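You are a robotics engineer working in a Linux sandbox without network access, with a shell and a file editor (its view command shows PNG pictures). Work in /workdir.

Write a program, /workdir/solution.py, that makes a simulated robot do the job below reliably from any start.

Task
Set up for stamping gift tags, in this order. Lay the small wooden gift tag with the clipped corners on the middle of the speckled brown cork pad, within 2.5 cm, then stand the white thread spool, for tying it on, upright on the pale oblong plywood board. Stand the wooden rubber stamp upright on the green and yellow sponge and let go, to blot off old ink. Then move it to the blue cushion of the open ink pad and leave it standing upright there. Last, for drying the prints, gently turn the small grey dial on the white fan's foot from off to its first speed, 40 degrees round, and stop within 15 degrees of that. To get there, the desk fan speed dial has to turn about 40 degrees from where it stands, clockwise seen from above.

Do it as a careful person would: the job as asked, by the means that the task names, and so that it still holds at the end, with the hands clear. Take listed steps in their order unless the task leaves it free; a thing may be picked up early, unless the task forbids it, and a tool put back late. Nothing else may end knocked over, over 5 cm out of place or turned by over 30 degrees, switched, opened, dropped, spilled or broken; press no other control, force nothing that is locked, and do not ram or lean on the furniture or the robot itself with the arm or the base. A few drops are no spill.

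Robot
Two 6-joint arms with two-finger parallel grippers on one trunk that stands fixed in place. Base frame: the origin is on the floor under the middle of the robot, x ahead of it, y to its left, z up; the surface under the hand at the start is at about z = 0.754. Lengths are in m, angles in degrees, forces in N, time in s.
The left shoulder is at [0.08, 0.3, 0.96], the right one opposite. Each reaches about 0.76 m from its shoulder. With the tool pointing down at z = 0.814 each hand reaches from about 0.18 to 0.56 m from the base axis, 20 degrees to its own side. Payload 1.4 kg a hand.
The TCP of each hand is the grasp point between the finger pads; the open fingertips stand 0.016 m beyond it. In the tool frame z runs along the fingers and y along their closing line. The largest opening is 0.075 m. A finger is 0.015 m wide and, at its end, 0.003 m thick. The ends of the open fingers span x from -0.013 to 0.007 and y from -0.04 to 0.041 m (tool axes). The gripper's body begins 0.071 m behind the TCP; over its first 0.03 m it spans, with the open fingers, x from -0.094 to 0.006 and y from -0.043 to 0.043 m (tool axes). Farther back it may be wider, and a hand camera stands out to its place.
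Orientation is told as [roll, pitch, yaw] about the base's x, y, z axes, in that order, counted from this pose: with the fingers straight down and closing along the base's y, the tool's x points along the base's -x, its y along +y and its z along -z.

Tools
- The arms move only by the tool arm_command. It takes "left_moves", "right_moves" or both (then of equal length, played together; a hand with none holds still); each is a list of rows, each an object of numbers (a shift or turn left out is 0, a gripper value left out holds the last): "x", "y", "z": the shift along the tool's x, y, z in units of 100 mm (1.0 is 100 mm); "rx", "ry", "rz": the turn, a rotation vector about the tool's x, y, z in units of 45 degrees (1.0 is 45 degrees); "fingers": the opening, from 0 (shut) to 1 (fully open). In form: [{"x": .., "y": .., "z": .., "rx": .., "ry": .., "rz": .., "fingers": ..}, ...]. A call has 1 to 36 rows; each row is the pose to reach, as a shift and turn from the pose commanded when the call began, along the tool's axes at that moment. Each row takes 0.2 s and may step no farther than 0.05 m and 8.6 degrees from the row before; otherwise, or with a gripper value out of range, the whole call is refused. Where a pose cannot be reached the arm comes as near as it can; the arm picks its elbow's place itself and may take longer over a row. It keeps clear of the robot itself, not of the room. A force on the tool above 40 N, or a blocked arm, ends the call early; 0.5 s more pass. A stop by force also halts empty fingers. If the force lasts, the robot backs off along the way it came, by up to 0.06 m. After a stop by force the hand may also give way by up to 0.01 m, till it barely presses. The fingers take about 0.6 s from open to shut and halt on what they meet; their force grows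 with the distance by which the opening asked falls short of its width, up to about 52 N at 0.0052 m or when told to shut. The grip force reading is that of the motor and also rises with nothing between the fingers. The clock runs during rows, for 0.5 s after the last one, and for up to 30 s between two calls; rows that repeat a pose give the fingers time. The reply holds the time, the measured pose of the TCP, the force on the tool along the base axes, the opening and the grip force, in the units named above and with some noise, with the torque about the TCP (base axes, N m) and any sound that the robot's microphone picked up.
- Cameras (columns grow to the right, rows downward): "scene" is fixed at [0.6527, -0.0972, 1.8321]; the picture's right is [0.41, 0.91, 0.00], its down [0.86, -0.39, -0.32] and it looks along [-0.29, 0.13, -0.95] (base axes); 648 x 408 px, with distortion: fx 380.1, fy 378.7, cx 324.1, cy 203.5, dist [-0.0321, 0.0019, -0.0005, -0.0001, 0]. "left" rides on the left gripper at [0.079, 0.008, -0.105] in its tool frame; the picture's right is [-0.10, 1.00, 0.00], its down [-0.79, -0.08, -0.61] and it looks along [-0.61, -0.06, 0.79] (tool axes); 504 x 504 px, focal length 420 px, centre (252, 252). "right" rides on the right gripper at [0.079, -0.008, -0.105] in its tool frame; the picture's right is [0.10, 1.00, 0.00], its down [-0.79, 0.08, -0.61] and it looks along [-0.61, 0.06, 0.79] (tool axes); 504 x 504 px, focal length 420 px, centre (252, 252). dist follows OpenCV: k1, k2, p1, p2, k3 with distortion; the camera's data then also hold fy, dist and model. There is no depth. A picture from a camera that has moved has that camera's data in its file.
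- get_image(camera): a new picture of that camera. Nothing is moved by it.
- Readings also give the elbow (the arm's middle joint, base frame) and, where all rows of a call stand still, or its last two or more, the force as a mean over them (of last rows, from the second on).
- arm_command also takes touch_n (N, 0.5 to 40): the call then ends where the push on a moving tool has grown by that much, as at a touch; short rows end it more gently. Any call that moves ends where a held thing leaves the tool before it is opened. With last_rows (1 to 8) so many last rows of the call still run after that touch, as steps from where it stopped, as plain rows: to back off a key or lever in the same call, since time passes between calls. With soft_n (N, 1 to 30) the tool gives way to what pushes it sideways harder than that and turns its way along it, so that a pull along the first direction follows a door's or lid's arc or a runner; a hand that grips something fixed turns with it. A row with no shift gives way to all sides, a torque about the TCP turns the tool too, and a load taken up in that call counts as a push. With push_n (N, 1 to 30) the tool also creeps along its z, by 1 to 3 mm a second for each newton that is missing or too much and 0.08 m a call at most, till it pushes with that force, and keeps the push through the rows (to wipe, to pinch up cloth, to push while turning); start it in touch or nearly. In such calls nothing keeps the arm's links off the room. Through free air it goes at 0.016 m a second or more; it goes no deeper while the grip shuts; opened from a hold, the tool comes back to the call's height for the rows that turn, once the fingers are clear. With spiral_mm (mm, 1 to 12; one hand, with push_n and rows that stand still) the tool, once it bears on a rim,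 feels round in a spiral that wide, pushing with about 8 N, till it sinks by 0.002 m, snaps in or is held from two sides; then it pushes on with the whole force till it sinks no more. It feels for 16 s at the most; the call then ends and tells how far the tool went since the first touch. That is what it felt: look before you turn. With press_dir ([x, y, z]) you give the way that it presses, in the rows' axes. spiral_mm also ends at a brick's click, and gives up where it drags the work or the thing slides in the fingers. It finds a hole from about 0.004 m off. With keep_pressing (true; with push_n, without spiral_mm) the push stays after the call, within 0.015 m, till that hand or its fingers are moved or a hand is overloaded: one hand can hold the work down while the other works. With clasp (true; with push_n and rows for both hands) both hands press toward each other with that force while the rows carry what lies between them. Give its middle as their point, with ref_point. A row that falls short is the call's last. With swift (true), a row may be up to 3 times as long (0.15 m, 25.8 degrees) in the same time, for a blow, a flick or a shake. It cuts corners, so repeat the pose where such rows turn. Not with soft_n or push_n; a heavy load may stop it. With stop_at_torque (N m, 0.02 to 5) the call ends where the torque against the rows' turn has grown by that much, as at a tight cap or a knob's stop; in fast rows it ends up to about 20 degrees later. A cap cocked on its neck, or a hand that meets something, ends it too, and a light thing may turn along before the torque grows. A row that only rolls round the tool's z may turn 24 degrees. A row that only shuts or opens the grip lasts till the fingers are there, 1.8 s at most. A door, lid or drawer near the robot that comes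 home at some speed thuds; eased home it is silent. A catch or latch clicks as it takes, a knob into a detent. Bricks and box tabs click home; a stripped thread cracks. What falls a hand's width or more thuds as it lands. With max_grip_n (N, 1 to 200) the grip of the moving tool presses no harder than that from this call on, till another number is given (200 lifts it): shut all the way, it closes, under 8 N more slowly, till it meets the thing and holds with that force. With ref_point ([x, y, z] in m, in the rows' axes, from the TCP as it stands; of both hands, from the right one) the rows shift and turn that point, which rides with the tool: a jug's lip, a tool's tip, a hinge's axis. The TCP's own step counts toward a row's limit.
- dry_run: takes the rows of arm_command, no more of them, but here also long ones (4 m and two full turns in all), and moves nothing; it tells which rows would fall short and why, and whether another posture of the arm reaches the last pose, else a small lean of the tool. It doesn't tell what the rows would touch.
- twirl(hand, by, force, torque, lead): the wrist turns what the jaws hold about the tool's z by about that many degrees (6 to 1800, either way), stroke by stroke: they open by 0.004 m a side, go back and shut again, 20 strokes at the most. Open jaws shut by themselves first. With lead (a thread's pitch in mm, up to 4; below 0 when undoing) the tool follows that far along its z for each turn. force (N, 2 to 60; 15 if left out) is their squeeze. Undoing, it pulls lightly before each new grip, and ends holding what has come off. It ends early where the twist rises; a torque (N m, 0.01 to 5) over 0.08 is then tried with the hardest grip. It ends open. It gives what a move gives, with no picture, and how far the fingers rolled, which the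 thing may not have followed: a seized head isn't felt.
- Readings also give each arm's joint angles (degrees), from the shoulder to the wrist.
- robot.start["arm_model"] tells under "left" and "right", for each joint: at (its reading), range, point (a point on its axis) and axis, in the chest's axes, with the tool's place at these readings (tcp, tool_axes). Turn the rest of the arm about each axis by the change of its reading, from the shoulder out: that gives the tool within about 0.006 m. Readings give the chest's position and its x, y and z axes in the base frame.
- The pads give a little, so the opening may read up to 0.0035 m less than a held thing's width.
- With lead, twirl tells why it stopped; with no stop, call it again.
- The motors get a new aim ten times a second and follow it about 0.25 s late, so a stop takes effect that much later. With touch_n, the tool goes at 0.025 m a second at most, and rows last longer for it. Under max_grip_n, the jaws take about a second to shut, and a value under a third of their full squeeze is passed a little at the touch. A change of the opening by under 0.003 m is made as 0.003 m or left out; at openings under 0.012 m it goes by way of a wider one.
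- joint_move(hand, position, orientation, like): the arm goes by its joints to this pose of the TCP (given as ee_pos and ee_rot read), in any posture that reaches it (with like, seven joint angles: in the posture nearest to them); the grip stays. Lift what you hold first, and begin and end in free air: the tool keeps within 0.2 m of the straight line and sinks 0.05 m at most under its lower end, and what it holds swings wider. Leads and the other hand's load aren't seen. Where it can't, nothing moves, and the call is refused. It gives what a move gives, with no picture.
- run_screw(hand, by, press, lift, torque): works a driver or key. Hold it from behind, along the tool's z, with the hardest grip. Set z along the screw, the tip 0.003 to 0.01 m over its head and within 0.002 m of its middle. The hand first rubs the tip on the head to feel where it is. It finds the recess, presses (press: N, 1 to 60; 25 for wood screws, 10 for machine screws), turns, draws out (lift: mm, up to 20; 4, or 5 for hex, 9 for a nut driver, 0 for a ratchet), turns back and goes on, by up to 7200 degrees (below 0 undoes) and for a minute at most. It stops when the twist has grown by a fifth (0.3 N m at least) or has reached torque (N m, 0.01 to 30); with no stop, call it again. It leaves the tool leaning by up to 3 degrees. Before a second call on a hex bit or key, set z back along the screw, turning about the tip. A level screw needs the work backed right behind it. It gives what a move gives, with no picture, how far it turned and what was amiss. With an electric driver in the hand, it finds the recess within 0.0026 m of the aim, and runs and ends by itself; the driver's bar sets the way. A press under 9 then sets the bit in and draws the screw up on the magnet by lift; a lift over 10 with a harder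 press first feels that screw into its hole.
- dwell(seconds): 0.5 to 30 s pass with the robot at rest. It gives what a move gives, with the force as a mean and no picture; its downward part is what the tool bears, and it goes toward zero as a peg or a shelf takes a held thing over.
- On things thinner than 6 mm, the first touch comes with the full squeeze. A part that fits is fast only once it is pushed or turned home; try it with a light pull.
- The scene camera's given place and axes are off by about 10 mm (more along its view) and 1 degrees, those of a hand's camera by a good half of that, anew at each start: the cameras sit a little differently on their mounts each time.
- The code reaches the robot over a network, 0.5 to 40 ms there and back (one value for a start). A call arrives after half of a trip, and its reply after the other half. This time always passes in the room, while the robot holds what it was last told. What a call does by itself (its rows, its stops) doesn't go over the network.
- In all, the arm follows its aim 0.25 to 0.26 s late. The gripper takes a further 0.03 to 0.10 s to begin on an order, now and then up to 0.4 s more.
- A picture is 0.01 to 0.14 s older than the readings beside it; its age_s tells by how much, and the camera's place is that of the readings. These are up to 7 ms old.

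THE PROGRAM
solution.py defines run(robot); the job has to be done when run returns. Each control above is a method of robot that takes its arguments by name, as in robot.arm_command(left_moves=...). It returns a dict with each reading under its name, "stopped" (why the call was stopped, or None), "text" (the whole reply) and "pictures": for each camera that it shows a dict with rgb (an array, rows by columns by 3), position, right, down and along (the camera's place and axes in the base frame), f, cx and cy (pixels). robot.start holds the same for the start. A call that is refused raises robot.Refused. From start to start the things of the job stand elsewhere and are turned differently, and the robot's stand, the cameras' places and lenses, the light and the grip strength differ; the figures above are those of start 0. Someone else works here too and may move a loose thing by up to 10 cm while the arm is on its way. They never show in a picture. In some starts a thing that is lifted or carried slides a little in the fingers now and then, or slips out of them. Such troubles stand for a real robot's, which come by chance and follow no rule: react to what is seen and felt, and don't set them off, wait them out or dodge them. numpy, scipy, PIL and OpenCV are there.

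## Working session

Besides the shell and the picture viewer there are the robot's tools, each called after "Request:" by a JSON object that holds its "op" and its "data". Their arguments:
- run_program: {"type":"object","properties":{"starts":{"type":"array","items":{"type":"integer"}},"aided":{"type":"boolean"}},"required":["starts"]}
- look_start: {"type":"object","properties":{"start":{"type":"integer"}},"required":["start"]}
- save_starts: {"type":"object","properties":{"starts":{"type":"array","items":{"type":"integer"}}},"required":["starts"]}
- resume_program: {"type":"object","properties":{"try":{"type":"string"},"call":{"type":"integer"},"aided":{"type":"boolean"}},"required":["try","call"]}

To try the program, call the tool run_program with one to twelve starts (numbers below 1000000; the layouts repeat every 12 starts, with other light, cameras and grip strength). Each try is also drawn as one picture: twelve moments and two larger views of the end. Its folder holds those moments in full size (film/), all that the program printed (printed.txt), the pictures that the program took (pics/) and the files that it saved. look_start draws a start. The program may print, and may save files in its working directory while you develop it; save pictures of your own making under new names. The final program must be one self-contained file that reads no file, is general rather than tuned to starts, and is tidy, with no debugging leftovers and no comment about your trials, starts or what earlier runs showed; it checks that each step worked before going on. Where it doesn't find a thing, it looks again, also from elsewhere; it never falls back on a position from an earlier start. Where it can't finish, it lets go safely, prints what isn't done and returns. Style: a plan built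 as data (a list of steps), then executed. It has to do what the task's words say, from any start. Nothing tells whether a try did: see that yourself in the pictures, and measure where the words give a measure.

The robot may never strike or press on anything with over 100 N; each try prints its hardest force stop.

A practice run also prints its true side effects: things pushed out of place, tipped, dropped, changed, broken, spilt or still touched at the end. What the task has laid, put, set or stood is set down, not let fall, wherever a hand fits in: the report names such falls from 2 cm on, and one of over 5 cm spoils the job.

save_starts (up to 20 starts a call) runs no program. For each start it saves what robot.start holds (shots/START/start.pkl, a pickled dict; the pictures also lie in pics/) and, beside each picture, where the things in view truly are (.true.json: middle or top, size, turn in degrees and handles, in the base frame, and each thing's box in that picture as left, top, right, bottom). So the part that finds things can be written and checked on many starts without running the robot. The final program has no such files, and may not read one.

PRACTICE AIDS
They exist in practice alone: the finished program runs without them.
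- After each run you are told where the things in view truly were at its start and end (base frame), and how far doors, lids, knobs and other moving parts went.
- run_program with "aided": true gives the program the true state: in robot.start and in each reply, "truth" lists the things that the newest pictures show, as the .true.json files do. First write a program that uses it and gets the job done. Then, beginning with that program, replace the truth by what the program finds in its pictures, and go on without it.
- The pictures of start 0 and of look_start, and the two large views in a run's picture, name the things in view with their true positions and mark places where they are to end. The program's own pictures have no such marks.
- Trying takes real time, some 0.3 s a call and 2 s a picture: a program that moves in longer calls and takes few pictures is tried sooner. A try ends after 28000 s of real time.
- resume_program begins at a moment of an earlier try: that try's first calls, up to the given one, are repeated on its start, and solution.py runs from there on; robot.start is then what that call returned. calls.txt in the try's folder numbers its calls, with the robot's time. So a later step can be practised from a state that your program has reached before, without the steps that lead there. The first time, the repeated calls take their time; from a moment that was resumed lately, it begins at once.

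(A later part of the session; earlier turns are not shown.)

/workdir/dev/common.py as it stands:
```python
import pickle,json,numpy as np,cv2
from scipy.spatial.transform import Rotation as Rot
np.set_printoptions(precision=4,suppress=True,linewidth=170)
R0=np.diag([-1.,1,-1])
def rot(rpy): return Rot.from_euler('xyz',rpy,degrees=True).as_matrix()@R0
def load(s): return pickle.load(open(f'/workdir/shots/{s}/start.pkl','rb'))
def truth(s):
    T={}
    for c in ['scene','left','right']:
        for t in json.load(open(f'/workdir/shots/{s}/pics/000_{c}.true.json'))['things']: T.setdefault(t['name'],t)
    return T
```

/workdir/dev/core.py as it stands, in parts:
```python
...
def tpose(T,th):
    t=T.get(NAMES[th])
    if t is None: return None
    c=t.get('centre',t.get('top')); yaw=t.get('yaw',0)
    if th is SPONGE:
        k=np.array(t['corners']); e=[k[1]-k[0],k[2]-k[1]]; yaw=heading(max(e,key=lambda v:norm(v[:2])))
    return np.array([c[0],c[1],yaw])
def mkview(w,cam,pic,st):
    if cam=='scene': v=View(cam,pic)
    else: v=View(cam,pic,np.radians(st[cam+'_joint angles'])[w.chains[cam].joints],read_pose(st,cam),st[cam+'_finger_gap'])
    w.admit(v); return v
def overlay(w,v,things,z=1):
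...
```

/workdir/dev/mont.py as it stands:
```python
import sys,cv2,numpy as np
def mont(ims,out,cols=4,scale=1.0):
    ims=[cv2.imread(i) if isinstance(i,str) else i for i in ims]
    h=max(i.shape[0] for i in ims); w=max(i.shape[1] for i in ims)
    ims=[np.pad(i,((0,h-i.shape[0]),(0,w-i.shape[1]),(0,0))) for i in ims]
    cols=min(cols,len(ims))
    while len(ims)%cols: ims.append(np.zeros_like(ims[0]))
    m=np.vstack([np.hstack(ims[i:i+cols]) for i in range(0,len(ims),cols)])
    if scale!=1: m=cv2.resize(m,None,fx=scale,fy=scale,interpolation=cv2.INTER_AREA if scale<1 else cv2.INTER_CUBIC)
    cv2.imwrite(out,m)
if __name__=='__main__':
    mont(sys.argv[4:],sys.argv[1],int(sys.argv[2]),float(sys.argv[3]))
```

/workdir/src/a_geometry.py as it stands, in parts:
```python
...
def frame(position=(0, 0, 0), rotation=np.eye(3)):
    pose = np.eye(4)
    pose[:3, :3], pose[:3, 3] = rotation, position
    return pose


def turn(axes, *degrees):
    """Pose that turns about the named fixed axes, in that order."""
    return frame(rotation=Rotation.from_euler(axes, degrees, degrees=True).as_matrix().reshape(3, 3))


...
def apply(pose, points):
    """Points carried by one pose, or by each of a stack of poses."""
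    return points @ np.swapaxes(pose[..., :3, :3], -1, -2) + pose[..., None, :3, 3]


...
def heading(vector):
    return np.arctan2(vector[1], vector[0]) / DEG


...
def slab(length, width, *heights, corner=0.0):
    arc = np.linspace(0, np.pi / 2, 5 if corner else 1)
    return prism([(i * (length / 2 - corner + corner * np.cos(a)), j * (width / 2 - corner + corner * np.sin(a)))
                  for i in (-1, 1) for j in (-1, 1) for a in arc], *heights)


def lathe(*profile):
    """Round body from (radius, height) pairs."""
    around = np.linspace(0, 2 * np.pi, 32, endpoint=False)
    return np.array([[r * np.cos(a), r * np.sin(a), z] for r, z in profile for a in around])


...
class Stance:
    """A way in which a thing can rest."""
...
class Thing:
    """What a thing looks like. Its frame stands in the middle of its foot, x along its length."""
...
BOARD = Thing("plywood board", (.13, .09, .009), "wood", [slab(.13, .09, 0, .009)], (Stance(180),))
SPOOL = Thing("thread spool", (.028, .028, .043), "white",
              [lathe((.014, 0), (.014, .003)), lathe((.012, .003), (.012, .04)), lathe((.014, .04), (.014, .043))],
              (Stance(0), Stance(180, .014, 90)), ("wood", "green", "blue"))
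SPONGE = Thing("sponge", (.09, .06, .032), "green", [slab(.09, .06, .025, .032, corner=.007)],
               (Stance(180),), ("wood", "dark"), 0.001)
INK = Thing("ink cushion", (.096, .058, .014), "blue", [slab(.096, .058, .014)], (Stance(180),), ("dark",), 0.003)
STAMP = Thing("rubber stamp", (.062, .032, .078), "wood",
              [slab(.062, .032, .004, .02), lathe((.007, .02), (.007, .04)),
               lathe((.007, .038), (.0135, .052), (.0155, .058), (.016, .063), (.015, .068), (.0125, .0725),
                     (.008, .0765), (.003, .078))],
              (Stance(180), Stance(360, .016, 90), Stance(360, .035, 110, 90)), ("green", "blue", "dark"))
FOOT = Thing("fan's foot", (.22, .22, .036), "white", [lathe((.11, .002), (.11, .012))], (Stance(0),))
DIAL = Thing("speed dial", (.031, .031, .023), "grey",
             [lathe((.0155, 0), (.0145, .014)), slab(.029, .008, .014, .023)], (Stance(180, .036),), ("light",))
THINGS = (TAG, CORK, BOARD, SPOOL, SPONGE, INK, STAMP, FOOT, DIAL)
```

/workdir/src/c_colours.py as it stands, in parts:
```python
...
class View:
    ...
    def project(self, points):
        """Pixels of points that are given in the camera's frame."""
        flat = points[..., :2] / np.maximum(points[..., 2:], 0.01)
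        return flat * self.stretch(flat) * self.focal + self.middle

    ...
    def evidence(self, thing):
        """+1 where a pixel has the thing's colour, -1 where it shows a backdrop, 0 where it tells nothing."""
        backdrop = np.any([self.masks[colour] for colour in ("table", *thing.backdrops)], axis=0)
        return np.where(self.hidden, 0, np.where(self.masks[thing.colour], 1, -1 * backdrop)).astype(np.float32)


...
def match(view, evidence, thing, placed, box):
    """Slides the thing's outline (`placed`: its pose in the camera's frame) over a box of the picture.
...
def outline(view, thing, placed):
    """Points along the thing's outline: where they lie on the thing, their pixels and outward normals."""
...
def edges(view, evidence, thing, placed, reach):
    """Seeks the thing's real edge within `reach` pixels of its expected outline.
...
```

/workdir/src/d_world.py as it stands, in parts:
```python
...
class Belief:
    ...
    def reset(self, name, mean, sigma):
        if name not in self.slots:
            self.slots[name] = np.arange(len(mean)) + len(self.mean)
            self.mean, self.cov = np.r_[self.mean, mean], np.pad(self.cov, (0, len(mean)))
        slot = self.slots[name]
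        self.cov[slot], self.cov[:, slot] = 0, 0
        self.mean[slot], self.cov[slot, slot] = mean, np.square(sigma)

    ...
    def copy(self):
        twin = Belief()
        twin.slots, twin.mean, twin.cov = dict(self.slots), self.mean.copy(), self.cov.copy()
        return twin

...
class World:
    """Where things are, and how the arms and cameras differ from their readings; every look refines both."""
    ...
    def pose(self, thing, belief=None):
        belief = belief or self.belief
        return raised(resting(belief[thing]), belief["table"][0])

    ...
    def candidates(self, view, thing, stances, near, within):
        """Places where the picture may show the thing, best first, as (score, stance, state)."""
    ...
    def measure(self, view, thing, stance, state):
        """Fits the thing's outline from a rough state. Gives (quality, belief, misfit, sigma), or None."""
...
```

View /workdir/v/a.png

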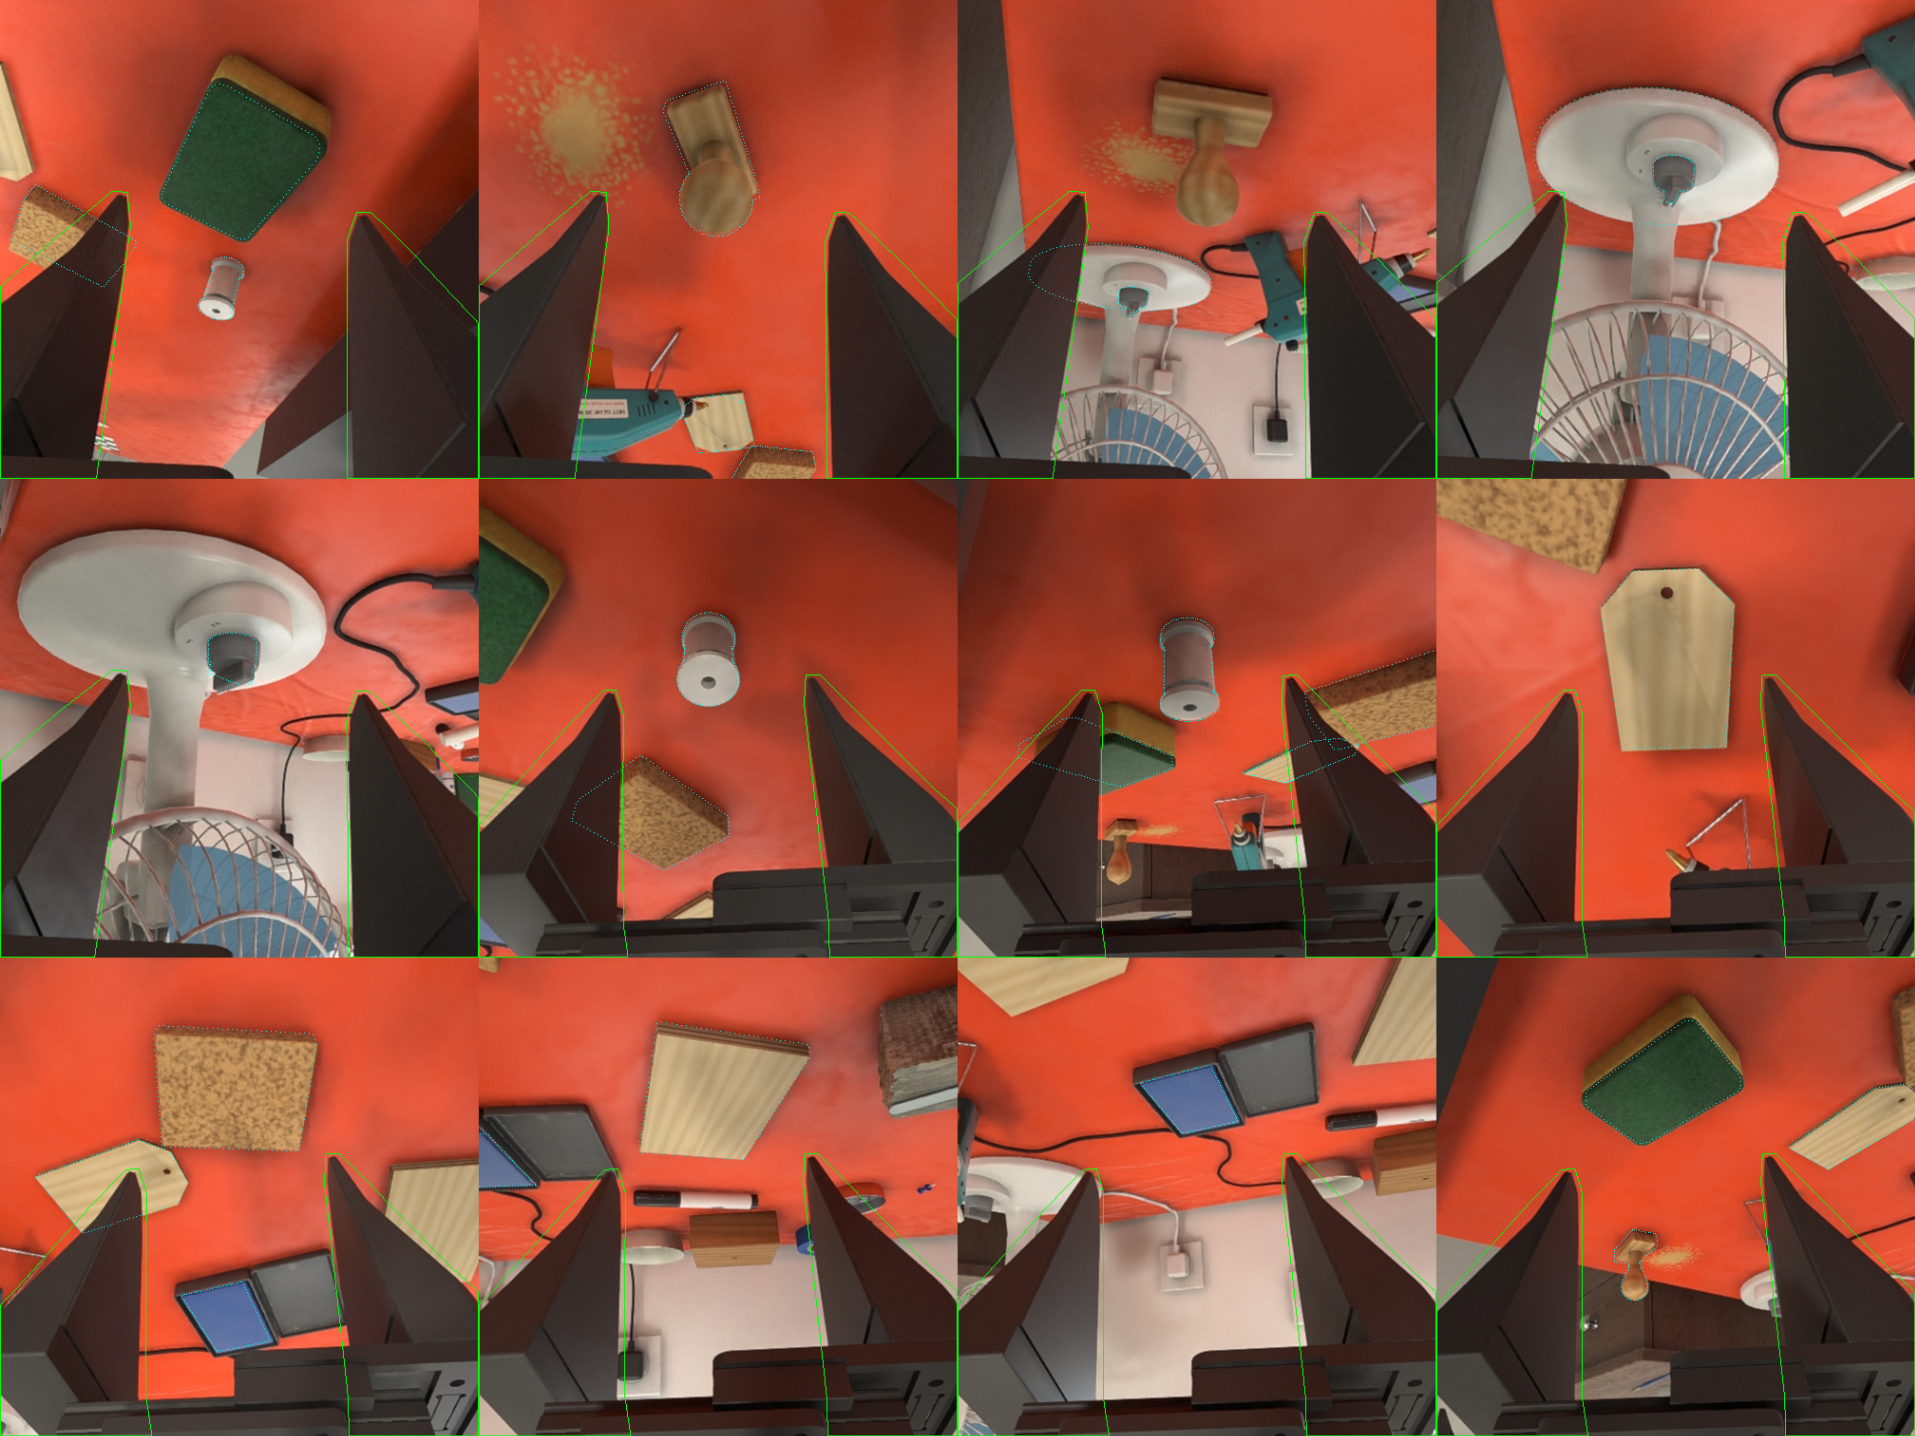

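View /workdir/start0/pics/000_scene.png

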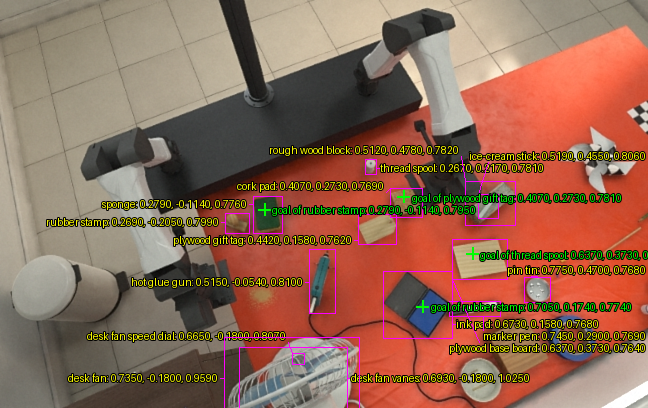

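```bash
cd /workdir; cat dev/e4.py; cat dev/e3.py; python3 -c "
import json
for t in json.load(open('shots/0/pics/000_scene.true.json'))['things']: print(t)
"
```

```text
def run(robot):
    x=X(robot)
    def go(h,p,R,**k): x.go(h,p,R,**k); x.go(h,p,R,**k)
    go('left',[0.40,0.2,0.97],aim(-30,30)); go('left',[0.36,0.04,0.97],aim(-75,62))
    x.snap('left')
    go('right',[0.40,-0.25,0.92],aim(0,0)); x.snap('left')
    go('right',[0.40,-0.25,0.92],aim(90,0)); x.snap('left')
    go('right',[0.40,-0.25,0.92],aim(90,0),fingers=0.3,hold=4); x.snap('left')
    go('right',[0.40,-0.25,0.92],aim(-90,0),fingers=0.3); x.snap('left')
    go('right',[0.40,-0.25,0.92],aim(-90,0),fingers=1,hold=4); x.snap('left')
    go('right',[0.40,-0.25,0.92],aim(0,0))
    go('right',[0.50,-0.25,0.92],aim(10,60)); x.snap('left')
    go('left',[0.55,0.15,0.95],aim(-50,60)); x.snap('left')
    go('left',[0.63,0.13,0.92],aim(-80,62)); x.snap('left')
    go('right',[0.60,-0.195,0.83],aim(12,60)); x.snap('left'); x.snap('scene')
    go('left',[0.63,0.1,0.90],aim(-85,62)); x.snap('left')
    x.save()
def run(robot):
    x=X(robot)
    T={t['name']:t for t in robot.start['truth']}
    def pos(n): return np.array(T[n].get('centre',T[n].get('top')))
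    def view(h,n,tilt,d,roll=0,daz=0,back=0.01):
        c=pos(n); by=0.3 if h=='left' else -0.3
        az=np.degrees(np.arctan2(c[1]-by,c[0]-0.06))
        R=aim(az+daz,tilt,roll); p=c-d*R[:,2]+R[:,0]*back
        x.go(h,p,R); x.go(h,p,R); x.snap(h,n)
    def up(h):
        p,R=x.pose(h); x.go(h,[p[0],p[1],0.93])
    x.go('left',[0.25,0.55,0.93],aim(50)); x.go('right',[0.25,-0.55,0.93],aim(-50)); x.snap('scene','clear')
    x.go('right',[0.33,-0.15,0.95],aim(30,10))
    for f in (1,0.5,0,1):
        x.go('right',x.pose('right')[0],fingers=f,hold=4); x.snap('right','fing')
    view('right','sponge',0,0.15); view('right','sponge',20,0.12,40); view('right','sponge',40,0.15); up('right')
    view('right','rubber stamp',0,0.15); view('right','rubber stamp',0,0.08,60); view('right','rubber stamp',0,0.08,-60)
    view('right','rubber stamp',30,0.1); view('right','rubber stamp',0,0.12); up('right')
    view('right','desk fan speed dial',25,0.2,back=0.12); view('right','desk fan speed dial',35,0.17,back=0.05); view('right','desk fan speed dial',40,0.12,daz=25,back=0.03)
    view('right','desk fan speed dial',45,0.08,daz=25); view('right','desk fan speed dial',45,0.08,daz=-10); view('right','desk fan speed dial',45,0.17); up('right')
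    x.go('right',[0.25,-0.55,0.93],aim(-50))
    x.go('left',[0.35,0.25,0.95],aim(0,10))
    for f in (1,0.5,0,1):
        x.go('left',x.pose('left')[0],fingers=f,hold=4); x.snap('left','fing')
    view('left','thread spool',0,0.15); view('left','thread spool',0,0.06,60); view('left','thread spool',25,0.06,0,-20);up('left')
    view('left','plywood gift tag',0,0.13,0); view('left','plywood gift tag',0,0.06,-60); up('left')
    view('left','cork pad',0,0.12,0); view('left','plywood base board',30,0.15,0,back=0.03)
    view('left','ink',35,0.22,0,back=0.06); view('left','ink',50,0.17,0,back=0.0); up('left')
    view('left','sponge',20,0.15); view('left','sponge',50,0.18,back=-0.02); up('left')
    x.save()
{'name': 'plywood gift tag', 'centre': [0.442, 0.158, 0.762], 'size': [0.1, 0.06, 0.004], 'yaw': -90.0, 'tilt': 0, 'foot_top_z': [0.76, 0.764], 'box': [358, 214, 396, 244]}
{'name': 'cork pad', 'centre': [0.407, 0.273, 0.769], 'size': [0.09, 0.07, 0.018], 'yaw': -99.0, 'tilt': 0, 'foot_top_z': [0.76, 0.778], 'box': [390, 188, 422, 217]}
{'name': 'thread spool', 'centre': [0.267, 0.217, 0.781], 'size': [0.028, 0.028, 0.043], 'yaw': -157.0, 'tilt': 0, 'foot_top_z': [0.76, 0.803], 'box': [365, 159, 376, 174]}
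{'name': 'plywood base board', 'centre': [0.637, 0.373, 0.764], 'size': [0.13, 0.09, 0.009], 'yaw': 75.0, 'tilt': 0, 'foot_top_z': [0.76, 0.769], 'box': [452, 239, 507, 279]}
{'name': 'rubber stamp', 'centre': [0.269, -0.205, 0.799], 'size': [0.062, 0.032, 0.078], 'yaw': -136.0, 'tilt': 0, 'foot_top_z': [0.76, 0.838], 'handles': [[0.269, -0.205, 0.821]], 'box': [225, 213, 249, 233]}
{'name': 'sponge', 'centre': [0.279, -0.114, 0.776], 'corners': [[0.33, -0.095, 0.777], [0.242, -0.074, 0.763], [0.229, -0.133, 0.777], [0.316, -0.154, 0.789]], 'top_z': 0.792, 'box': [253, 196, 282, 233]}
{'name': 'ink', 'top': [0.705, 0.174, 0.774], 'size': [0.096, 0.058], 'yaw': 117.0}
{'name': 'desk fan speed dial', 'centre': [0.665, -0.18, 0.807], 'handles': [[0.665, -0.18, 0.806]], 'moves': 'turns', 'axis': [0.0, 0.0, -1.0], 'pivot': [0.665, -0.18, 0.796], 'now': 0.0, 'shut_open': [0.0, 120.0], 'box': [292, 353, 304, 364]}
{'name': 'ice-cream stick', 'centre': [0.519, 0.455, 0.806], 'size': [0.093, 0.01, 0.002], 'yaw': -65.0, 'tilt': 0, 'foot_top_z': [0.805, 0.807], 'box': [478, 194, 498, 218]}
{'name': 'rough wood block', 'centre': [0.512, 0.478, 0.782], 'size': [0.136, 0.048, 0.045], 'yaw': -77.0, 'tilt': 0, 'foot_top_z': [0.76, 0.805], 'box': [465, 181, 515, 225]}
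{'name': 'hot glue gun', 'centre': [0.515, -0.054, 0.81], 'size': [0.173, 0.066, 0.102], 'yaw': 142.0, 'tilt': 0, 'foot_top_z': [0.758, 0.861], 'box': [309, 249, 335, 313]}
{'name': 'ink pad', 'centre': [0.673, 0.158, 0.768], 'size': [0.11, 0.144, 0.016], 'yaw': 117.0, 'tilt': 0, 'foot_top_z': [0.76, 0.776], 'box': [383, 271, 452, 338]}
{'name': 'desk fan vanes', 'centre': [0.693, -0.18, 1.025], 'moves': 'turns', 'axis': [1.0, 0.0, 0.0], 'pivot': [0.72, -0.18, 1.025], 'now': 0.0, 'shut_open': [0.0, 180.0], 'box': [239, 347, 347, 414]}
{'name': 'desk fan', 'centre': [0.735, -0.18, 0.959], 'size': [0.268, 0.22, 0.399], 'yaw': -90.0, 'tilt': 0, 'foot_top_z': [0.76, 1.159], 'handles': [[0.73, -0.18, 0.897]], 'box': [224, 337, 359, 414]}
{'name': 'marker pen', 'centre': [0.745, 0.29, 0.769], 'size': [0.135, 0.02, 0.018], 'yaw': -104.0, 'tilt': 0, 'foot_top_z': [0.76, 0.778], 'box': [449, 301, 500, 316]}
{'name': 'pin tin', 'centre': [0.775, 0.47, 0.768], 'size': [0.064, 0.064, 0.016], 'yaw': -90.0, 'tilt': 0, 'foot_top_z': [0.76, 0.776], 'box': [524, 277, 550, 302]}
```

```bash
cd /workdir/dev; cat > z1.py <<'E'
from core import *
ims=[]
for s,idx in ((2,(13,14,15,16)),(8,(13,14,15,16)),(10,(13,14,15,16))):
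    st,log=pickle.load(open(f'../runs/004_start{s}/log.pkl','rb')); st['pictures']=load(s)['pictures']
    T={t['name']:t for t in st['truth']}; w=World(st)
    for i in idx:
        d=log[i]; v=mkview(w,d['cam'],d['pic'],d['state'])
        p=v.project(apply(inv(w.eye(v)),np.array([T['desk fan speed dial']['centre']])))[0]
        c=cv2.getRectSubPix(v.lens['rgb'][...,::-1].copy(),(150,150),tuple(p))
        ims.append(cv2.resize(c,None,fx=2.6,fy=2.6,interpolation=cv2.INTER_CUBIC))
mont(ims,'../v/a.png',4)
E
python3 z1.py
```

```text
(no output)
```

View /workdir/v/a.png

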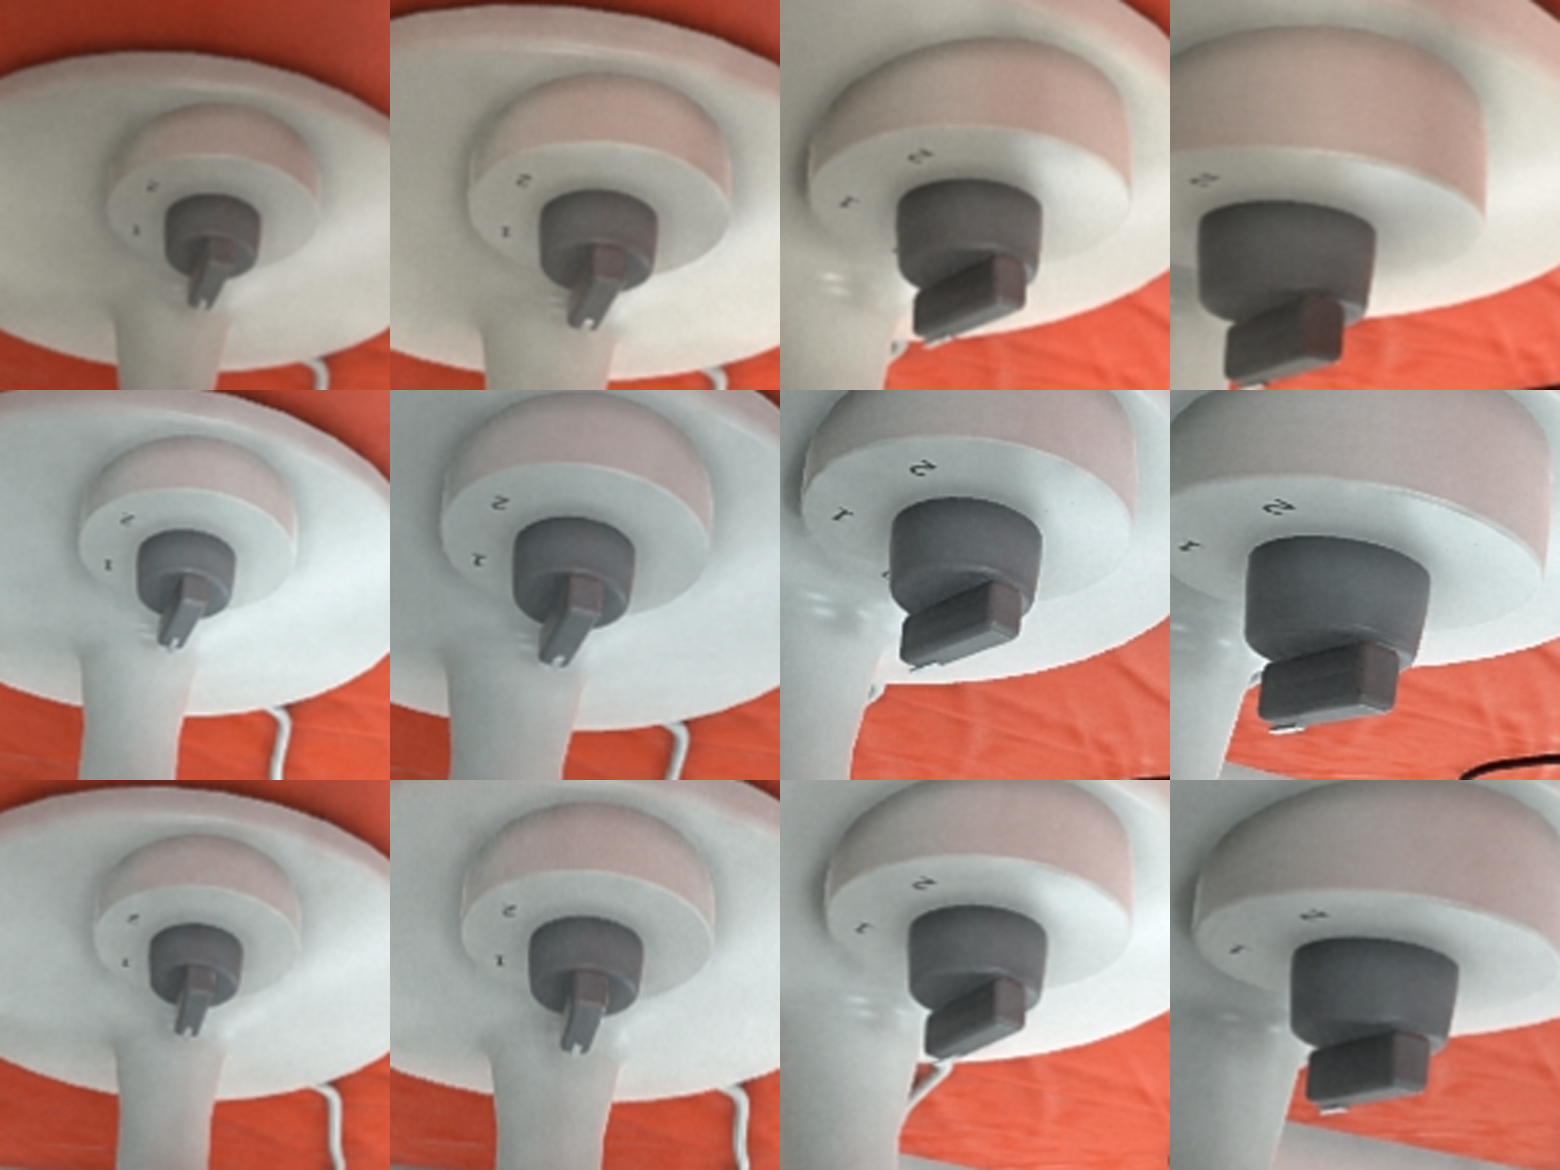

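```bash
cd /workdir/dev; cat > dims.py <<'E'
# bundle adjustment with true poses: calibration per start, shape corrections shared
from core import *
from scipy.optimize import least_squares
from scipy.sparse import lil_matrix
data=[]
for s in (2,8,10):
    st,log=pickle.load(open(f'../runs/004_start{s}/log.pkl','rb')); st['pictures']=load(s)['pictures']
    T={t['name']:t for t in st['truth']}; w=World(st); obs=[]
    P={}
    for th in THINGS:
        x,y,yaw=tpose(T,th); z=0.76
        if th is INK: z=T['ink']['top'][2]-0.014
        if th is DIAL: z=0.796; yaw=0
        P[th]=frame([x,y,z])@turn('z',yaw)
    for i,d in enumerate(log):
        if d['cam']=='scene': continue
        v=mkview(w,d['cam'],d['pic'],d['state'])
        for th in THINGS:
            if th in(FOOT,DIAL) and (i>15 or d['cam']=='left'): continue
            if th is SPOOL and s==10: continue
            pl=inv(w.eye(v))@P[th]
            if pl[2,3]<0.08 or pl[2,3]>0.4: continue
            px=np.int32(outline(v,th,pl)[1]); ins=(px.min(1)>=0)&(px.max(1)<504)
            if ins.mean()<.9 or v.hidden[px[ins,1],px[ins,0]].mean()>.1: continue
            st7=np.array([*P[th][:2,3],P[th][2,3]-.76,heading(P[th][:,0])*DEG,0,0,0])
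            c=w.candidates(v,th,th.stances[:1],P[th][:3,3],0.03)
            if c: st7[:2]=c[0][2][:2]
            fit=w.measure(v,th,th.stances[0],st7)
            if not fit or fit[0]<0.4: print('miss',s,i,th.name,fit and fit[0],len(c)); continue
            b=fit[1]
            pts,pix,nor,_,_=edges(v,v.evidence(th),th,inv(w.eye(v,b))@w.pose(th,b),4)
            obs.append((v,th,pts,pix,nor,i))
    data.append((s,w,P,obs))
levels={th:np.unique(np.round(np.vstack(th.parts)[:,2],4)) for th in THINGS}
idx={};n=0
for th in THINGS: idx[th]=n; n+=3*len(levels[th])
NS=n
def deform(th,pts,x):
    L=levels[th]; a=x[idx[th]:idx[th]+3*len(L)].reshape(-1,3)
    d=np.column_stack([np.interp(pts[:,2],L,a[:,k]) for k in range(3)])
    r=norm(pts[:,:2],axis=1,keepdims=True)+1e-6
    rnd=th in(SPOOL,FOOT) or np.zeros(len(pts),bool)
    if th is STAMP: rnd=pts[:,2]>0.0201
    if th is DIAL: rnd=pts[:,2]<0.0141
    rnd=np.broadcast_to(rnd,len(pts))
    out=pts.copy(); out[:,2]+=d[:,2]
    out[:,:2]+=np.where(rnd[:,None],pts[:,:2]/r*d[:,:1],pts[:,:2]/np.abs(np.vstack(th.parts)[:,:2]).max(0)*d[:,:2])
    return out
sig=np.r_[[.005,.005,.012],[.7*DEG]*3,np.array([1,1,1,2.5,2,2])*DEG]
def res(x):
    r=[x[:NS]/0.002]
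    for th in (TAG,CORK,BOARD): r.append(x[idx[th]:idx[th]+3*len(levels[th])]/0.0002)
    k=NS
    for s,w,P,obs in data:
        for h in HANDS:
            w.belief.mean[w.belief.slots[h]]=x[k:k+6]; w.belief.mean[w.belief.slots[h+' joints']]=x[k+6:k+12]; r.append(x[k:k+12]/sig); k+=12
        dP=x[k:k+36].reshape(9,4); r.append((dP/[.0004,.0004,.0002,.5*DEG]).ravel()); k+=36
        blur=x[k:k+2]; k+=2
        for v,th,pts,pix,nor,i in obs:
            e=dP[THINGS.index(th)]
            seen=v.project(apply(inv(w.eye(v))@frame(e[:3])@P[th]@turn('z',e[3]/DEG),deform(th,pts,x)))
            e=(((seen-pix)*nor).sum(1)+blur[HANDS.index(v.camera)])/1.0
            r.append(np.sign(e)*np.sqrt(2*np.log1p(e*e/2)*2)/np.sqrt(max(1,len(e)/25)) if ROB else e/3)
    return np.concatenate(r)
x=np.zeros(NS+3*62)
for ROB in (0,1):
    x=least_squares(res,x,x_scale=0.001,max_nfev=8).x
for th in THINGS:
    print(th.name,sum(o[1] is th for d in data for o in d[3]))
    for L,a in zip(levels[th],x[idx[th]:idx[th]+3*len(levels[th])].reshape(-1,3)): print('  ',L,np.round(a*1000,1))
k=NS
for s,w,P,obs in data:
    print(s,x[k+60:k+62]); k+=62
pickle.dump(x,open('dims.pkl','wb'))
ims=[]
for s,w,P,obs in data:
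    for v,th,pts,pix,nor,i in obs:
        if th in (STAMP,DIAL,SPONGE,INK,SPOOL,FOOT) and s==8:
            o=outline(v,th,inv(w.eye(v))@P[th])[1]; c=(o.max(0)+o.min(0))/2; h=int(np.ptp(o,axis=0).max()*1.2); z=300/h
            if h<60: continue
            im=cv2.resize(cv2.getRectSubPix(v.lens['rgb'][...,::-1].copy(),(h,h),tuple(c)),(300,300),interpolation=cv2.INTER_CUBIC)
            for p in o: cv2.circle(im,tuple(np.int32(np.round((p-c)*z+149.5))),1,(255,255,0),-1)
            ims.append(im)
mont(ims[:24],'../v/a.png',6)
E
time python3 dims.py
```

```text
miss 2 1 rubber stamp None 0
miss 2 2 rubber stamp None 0
miss 2 3 rubber stamp None 0
miss 2 4 rubber stamp None 0
miss 2 7 thread spool None 0
miss 2 11 rubber stamp None 0
miss 2 14 fan's foot None 0
miss 2 15 fan's foot None 0
miss 8 11 rubber stamp 0.3657729402905106 1
miss 8 14 fan's foot None 1
miss 10 32 rubber stamp None 0
gift tag 20
   0.004 [ 0.4  0.5 -0.4]
cork pad 15
   0.0 [-0.1  0.   0.4]
   0.018 [-0.2 -0.5 -0.5]
plywood board 5
   0.0 [ 0.6 -0.1 -0.5]
   0.009 [-0.   0.2  0.2]
thread spool 13
   0.0 [0.  0.  1.6]
   0.003 [0.9 0.  1.4]
   0.04 [ 0.4 -0.  -0. ]
   0.043 [ 0.2 -0.   0.1]
sponge 19
   0.025 [0.5 0.  1.6]
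   0.032 [2.2 2.5 1.8]
ink cushion 7
   0.014 [ 2.8  2.6 -1.6]
rubber stamp 13
   0.004 [-0.6 -0.6 -0.9]
   0.02 [-0.  -1.5 -4.6]
   0.038 [ 0.7 -0.  -1.4]
   0.04 [ 1.   0.  -0.3]
   0.052 [-0.   0.  -0.2]
   0.058 [-0.  -0.  -0.7]
   0.063 [-0.2  0.  -0.1]
   0.068 [-0.3 -0.   0.3]
   0.0725 [ 0.4 -0.  -1.4]
   0.0765 [ 0.1 -0.  -2.1]
   0.078 [0. 0. 0.]
fan's foot 2
   0.002 [-2.4  0.  -6.3]
   0.012 [-3.3 -0.  -4.5]
speed dial 13
   0.0 [ 0.7  0.  -4.6]
   0.014 [ 0.3  0.8 -4. ]
   0.023 [ 0.   0.6 -2.8]
2 [-0.0905  0.1683]
8 [-0.1197 -0.0815]
10 [-0.2126  0.0746]
real	1m21.816s
user	1m26.136s
sys	0m1.011s
```

View /workdir/v/a.png

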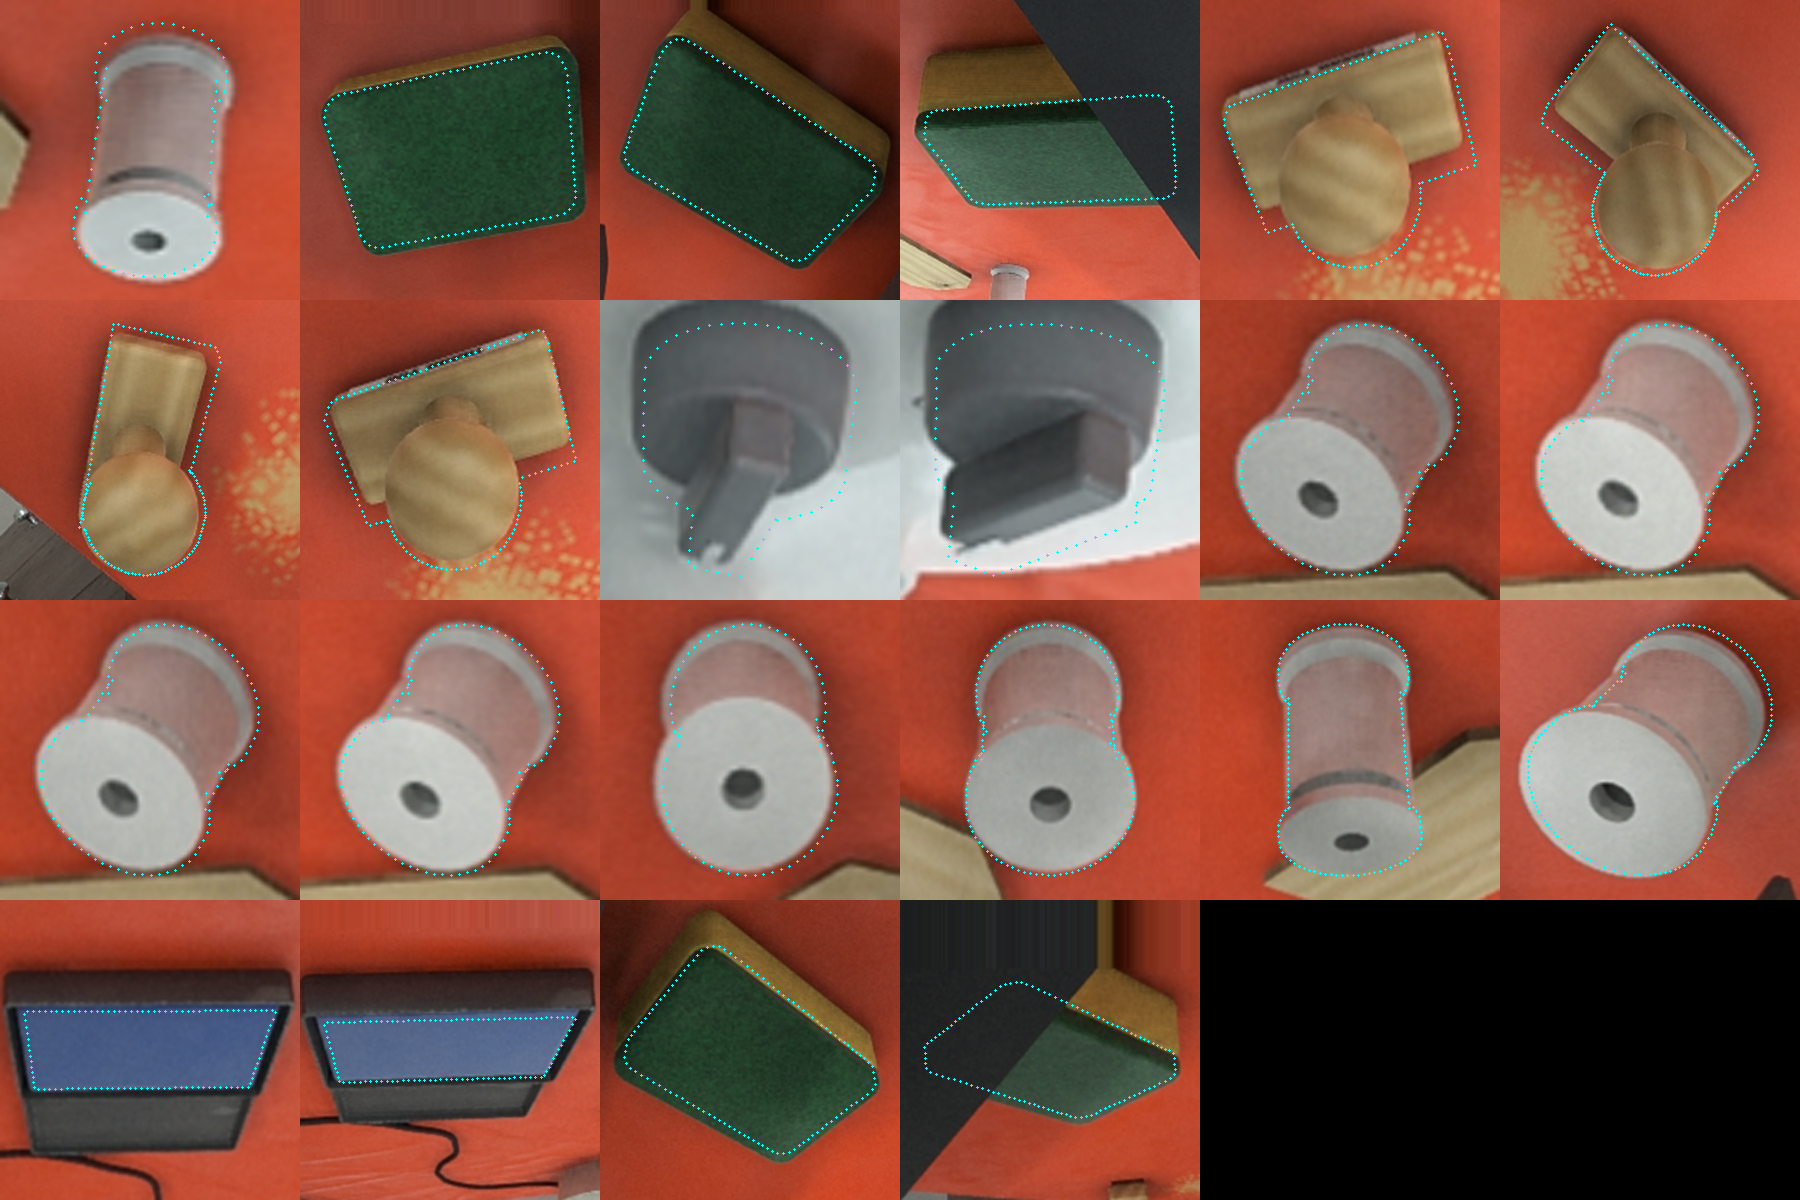

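```bash
cd /workdir; python3 - <<'E'
import re
p='src/a_geometry.py'; s=open(p).read()
a=s.index('SPOOL = Thing'); b=s.index('THINGS =')
s=s[:a]+'''SPOOL = Thing("thread spool", (.028, .028, .043), "white",
              [lathe((.0142, .001), (.0142, .004)), lathe((.0126, .004), (.0126, .04)),
               lathe((.0142, .04), (.0142, .043))],
              (Stance(0), Stance(180, .014, 90)), ("wood", "green", "blue"))
SPONGE = Thing("sponge", (.096, .066, .035), "green", [slab(.095, .065, .027, .034, corner=.009)],
               (Stance(180),), ("wood",), 0.001)
INK = Thing("ink cushion", (.096, .058, .014), "blue", [slab(.101, .061, .014)], (Stance(180),), ("dark",), 0.002)
STAMP = Thing("rubber stamp", (.062, .032, .078), "wood",
              [slab(.061, .031, .003, .016), lathe((.008, .016), (.008, .038)),
               lathe((.008, .037), (.0135, .052), (.0155, .0575), (.016, .062), (.0147, .068), (.0125, .0715),
                     (.008, .075), (.003, .0772))],
              (Stance(180), Stance(360, .016, 90), Stance(360, .035, 110, 90)), ("green", "blue", "dark"))
FOOT = Thing("fan's foot", (.22, .22, .036), "white", [lathe((.108, .001), (.108, .011))], (Stance(0),))
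DIAL = Thing("speed dial", (.031, .031, .024), "grey",
             [lathe((.016, 0), (.0148, .0145)), slab(.029, .0085, .0145, .024)], (Stance(180, .035),), ("light",))
'''+s[b:]
open(p,'w').write(s)
E
cd dev; cat > z2.py <<'E'
from core import *
ims=[]
for s,i,th in ((2,11,STAMP),(8,11,STAMP),(2,14,FOOT),(8,14,FOOT),(10,32,STAMP),(2,1,STAMP)):
    st,log=pickle.load(open(f'../runs/004_start{s}/log.pkl','rb')); st['pictures']=load(s)['pictures']
    T={t['name']:t for t in st['truth']}; w=World(st)
    d=log[i]; v=mkview(w,d['cam'],d['pic'],d['state'])
    c=w.candidates(v,th,th.stances[:1],tpose(T,th)[:2],0.08)
    print(s,i,[(round(a[0],2),a[2][:4]) for a in c],tpose(T,th))
    ims+=[v.lens['rgb'][...,::-1],np.uint8(np.repeat(v.evidence(th)[...,None],3,2)*127+127)]
mont(ims,'../v/a.png',4,0.75)
E
python3 z2.py
```

```text
2 11 [] [  0.409  -0.193 100.   ]
8 11 [(0.58, array([ 0.4202, -0.2494,  0.    ,  1.885 ]))] [  0.417  -0.249 -57.   ]
2 14 [(0.58, array([ 0.7868, -0.1579,  0.    ,  0.    ]))] [  0.735  -0.18  -90.   ]
8 14 [(0.73, array([ 0.7569, -0.1702,  0.    ,  0.    ]))] [  0.735  -0.18  -90.   ]
10 32 [] [ 0.338 -0.194 85.   ]
2 1 [(0.57, array([ 0.4302, -0.175 ,  0.    ,  2.042 ]))] [  0.409  -0.193 100.   ]
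```

View /workdir/v/a.png

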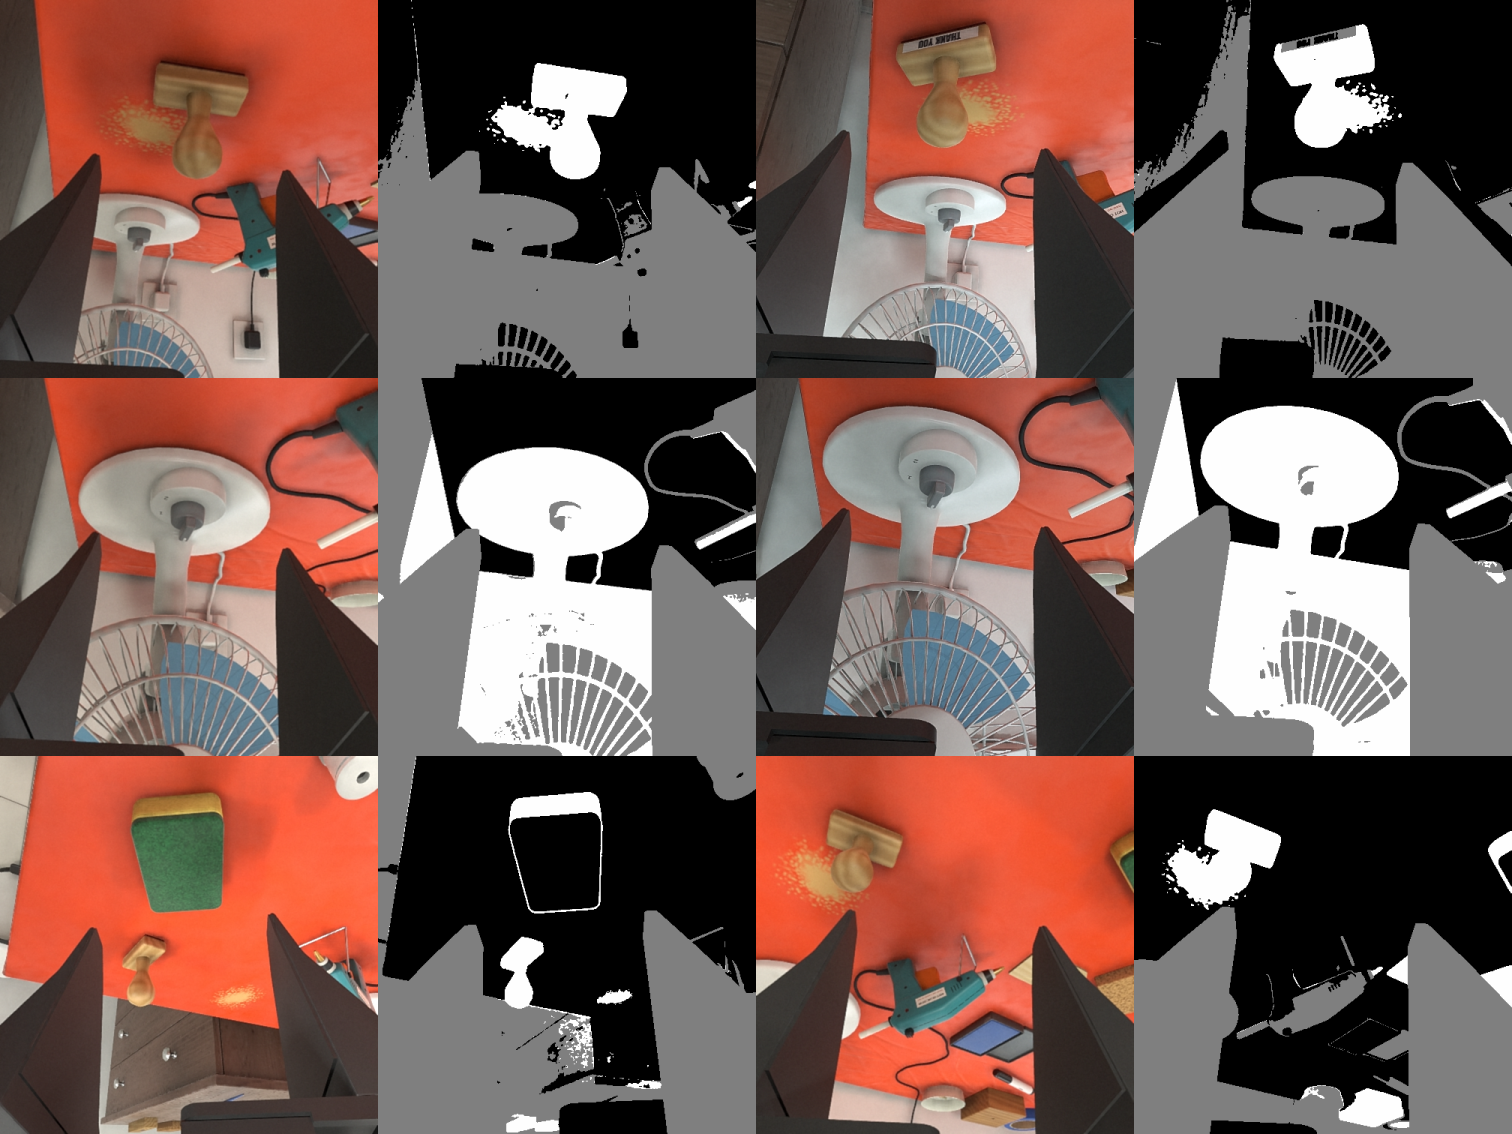

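```bash
cd /workdir/dev; cat > z2.py <<'E'
from core import *
ims=[]
for s,i,th in ((2,11,STAMP),(8,11,STAMP),(10,32,STAMP),(2,1,STAMP)):
    st,log=pickle.load(open(f'../runs/004_start{s}/log.pkl','rb')); st['pictures']=load(s)['pictures']
    T={t['name']:t for t in st['truth']}; w=World(st)
    d=log[i]; v=mkview(w,d['cam'],d['pic'],d['state'])
    x,y,yaw=tpose(T,th)
    w.belief.reset(th,[x,y,0,yaw*DEG,0,0,0],np.ones(7))
    pl=inv(w.eye(v))@w.pose(th); c=v.project(pl[None,:3,3])[0]
    print(match(v,v.evidence(th),th,pl,np.r_[c-100,200,200]))
    ims+=[overlay(w,v,[th])]
mont(ims,'../v/a.png',4,0.75)
E
python3 z2.py
```

```text
(0.7368099689483643, array([ 9.3432, 25.4244]))
(0.8307072520256042, array([  0.3714, -17.0518]))
(0.8678902387619019, array([ 1.3543, 22.3354]))
(0.7200518250465393, array([12.7948, 32.0165]))
```

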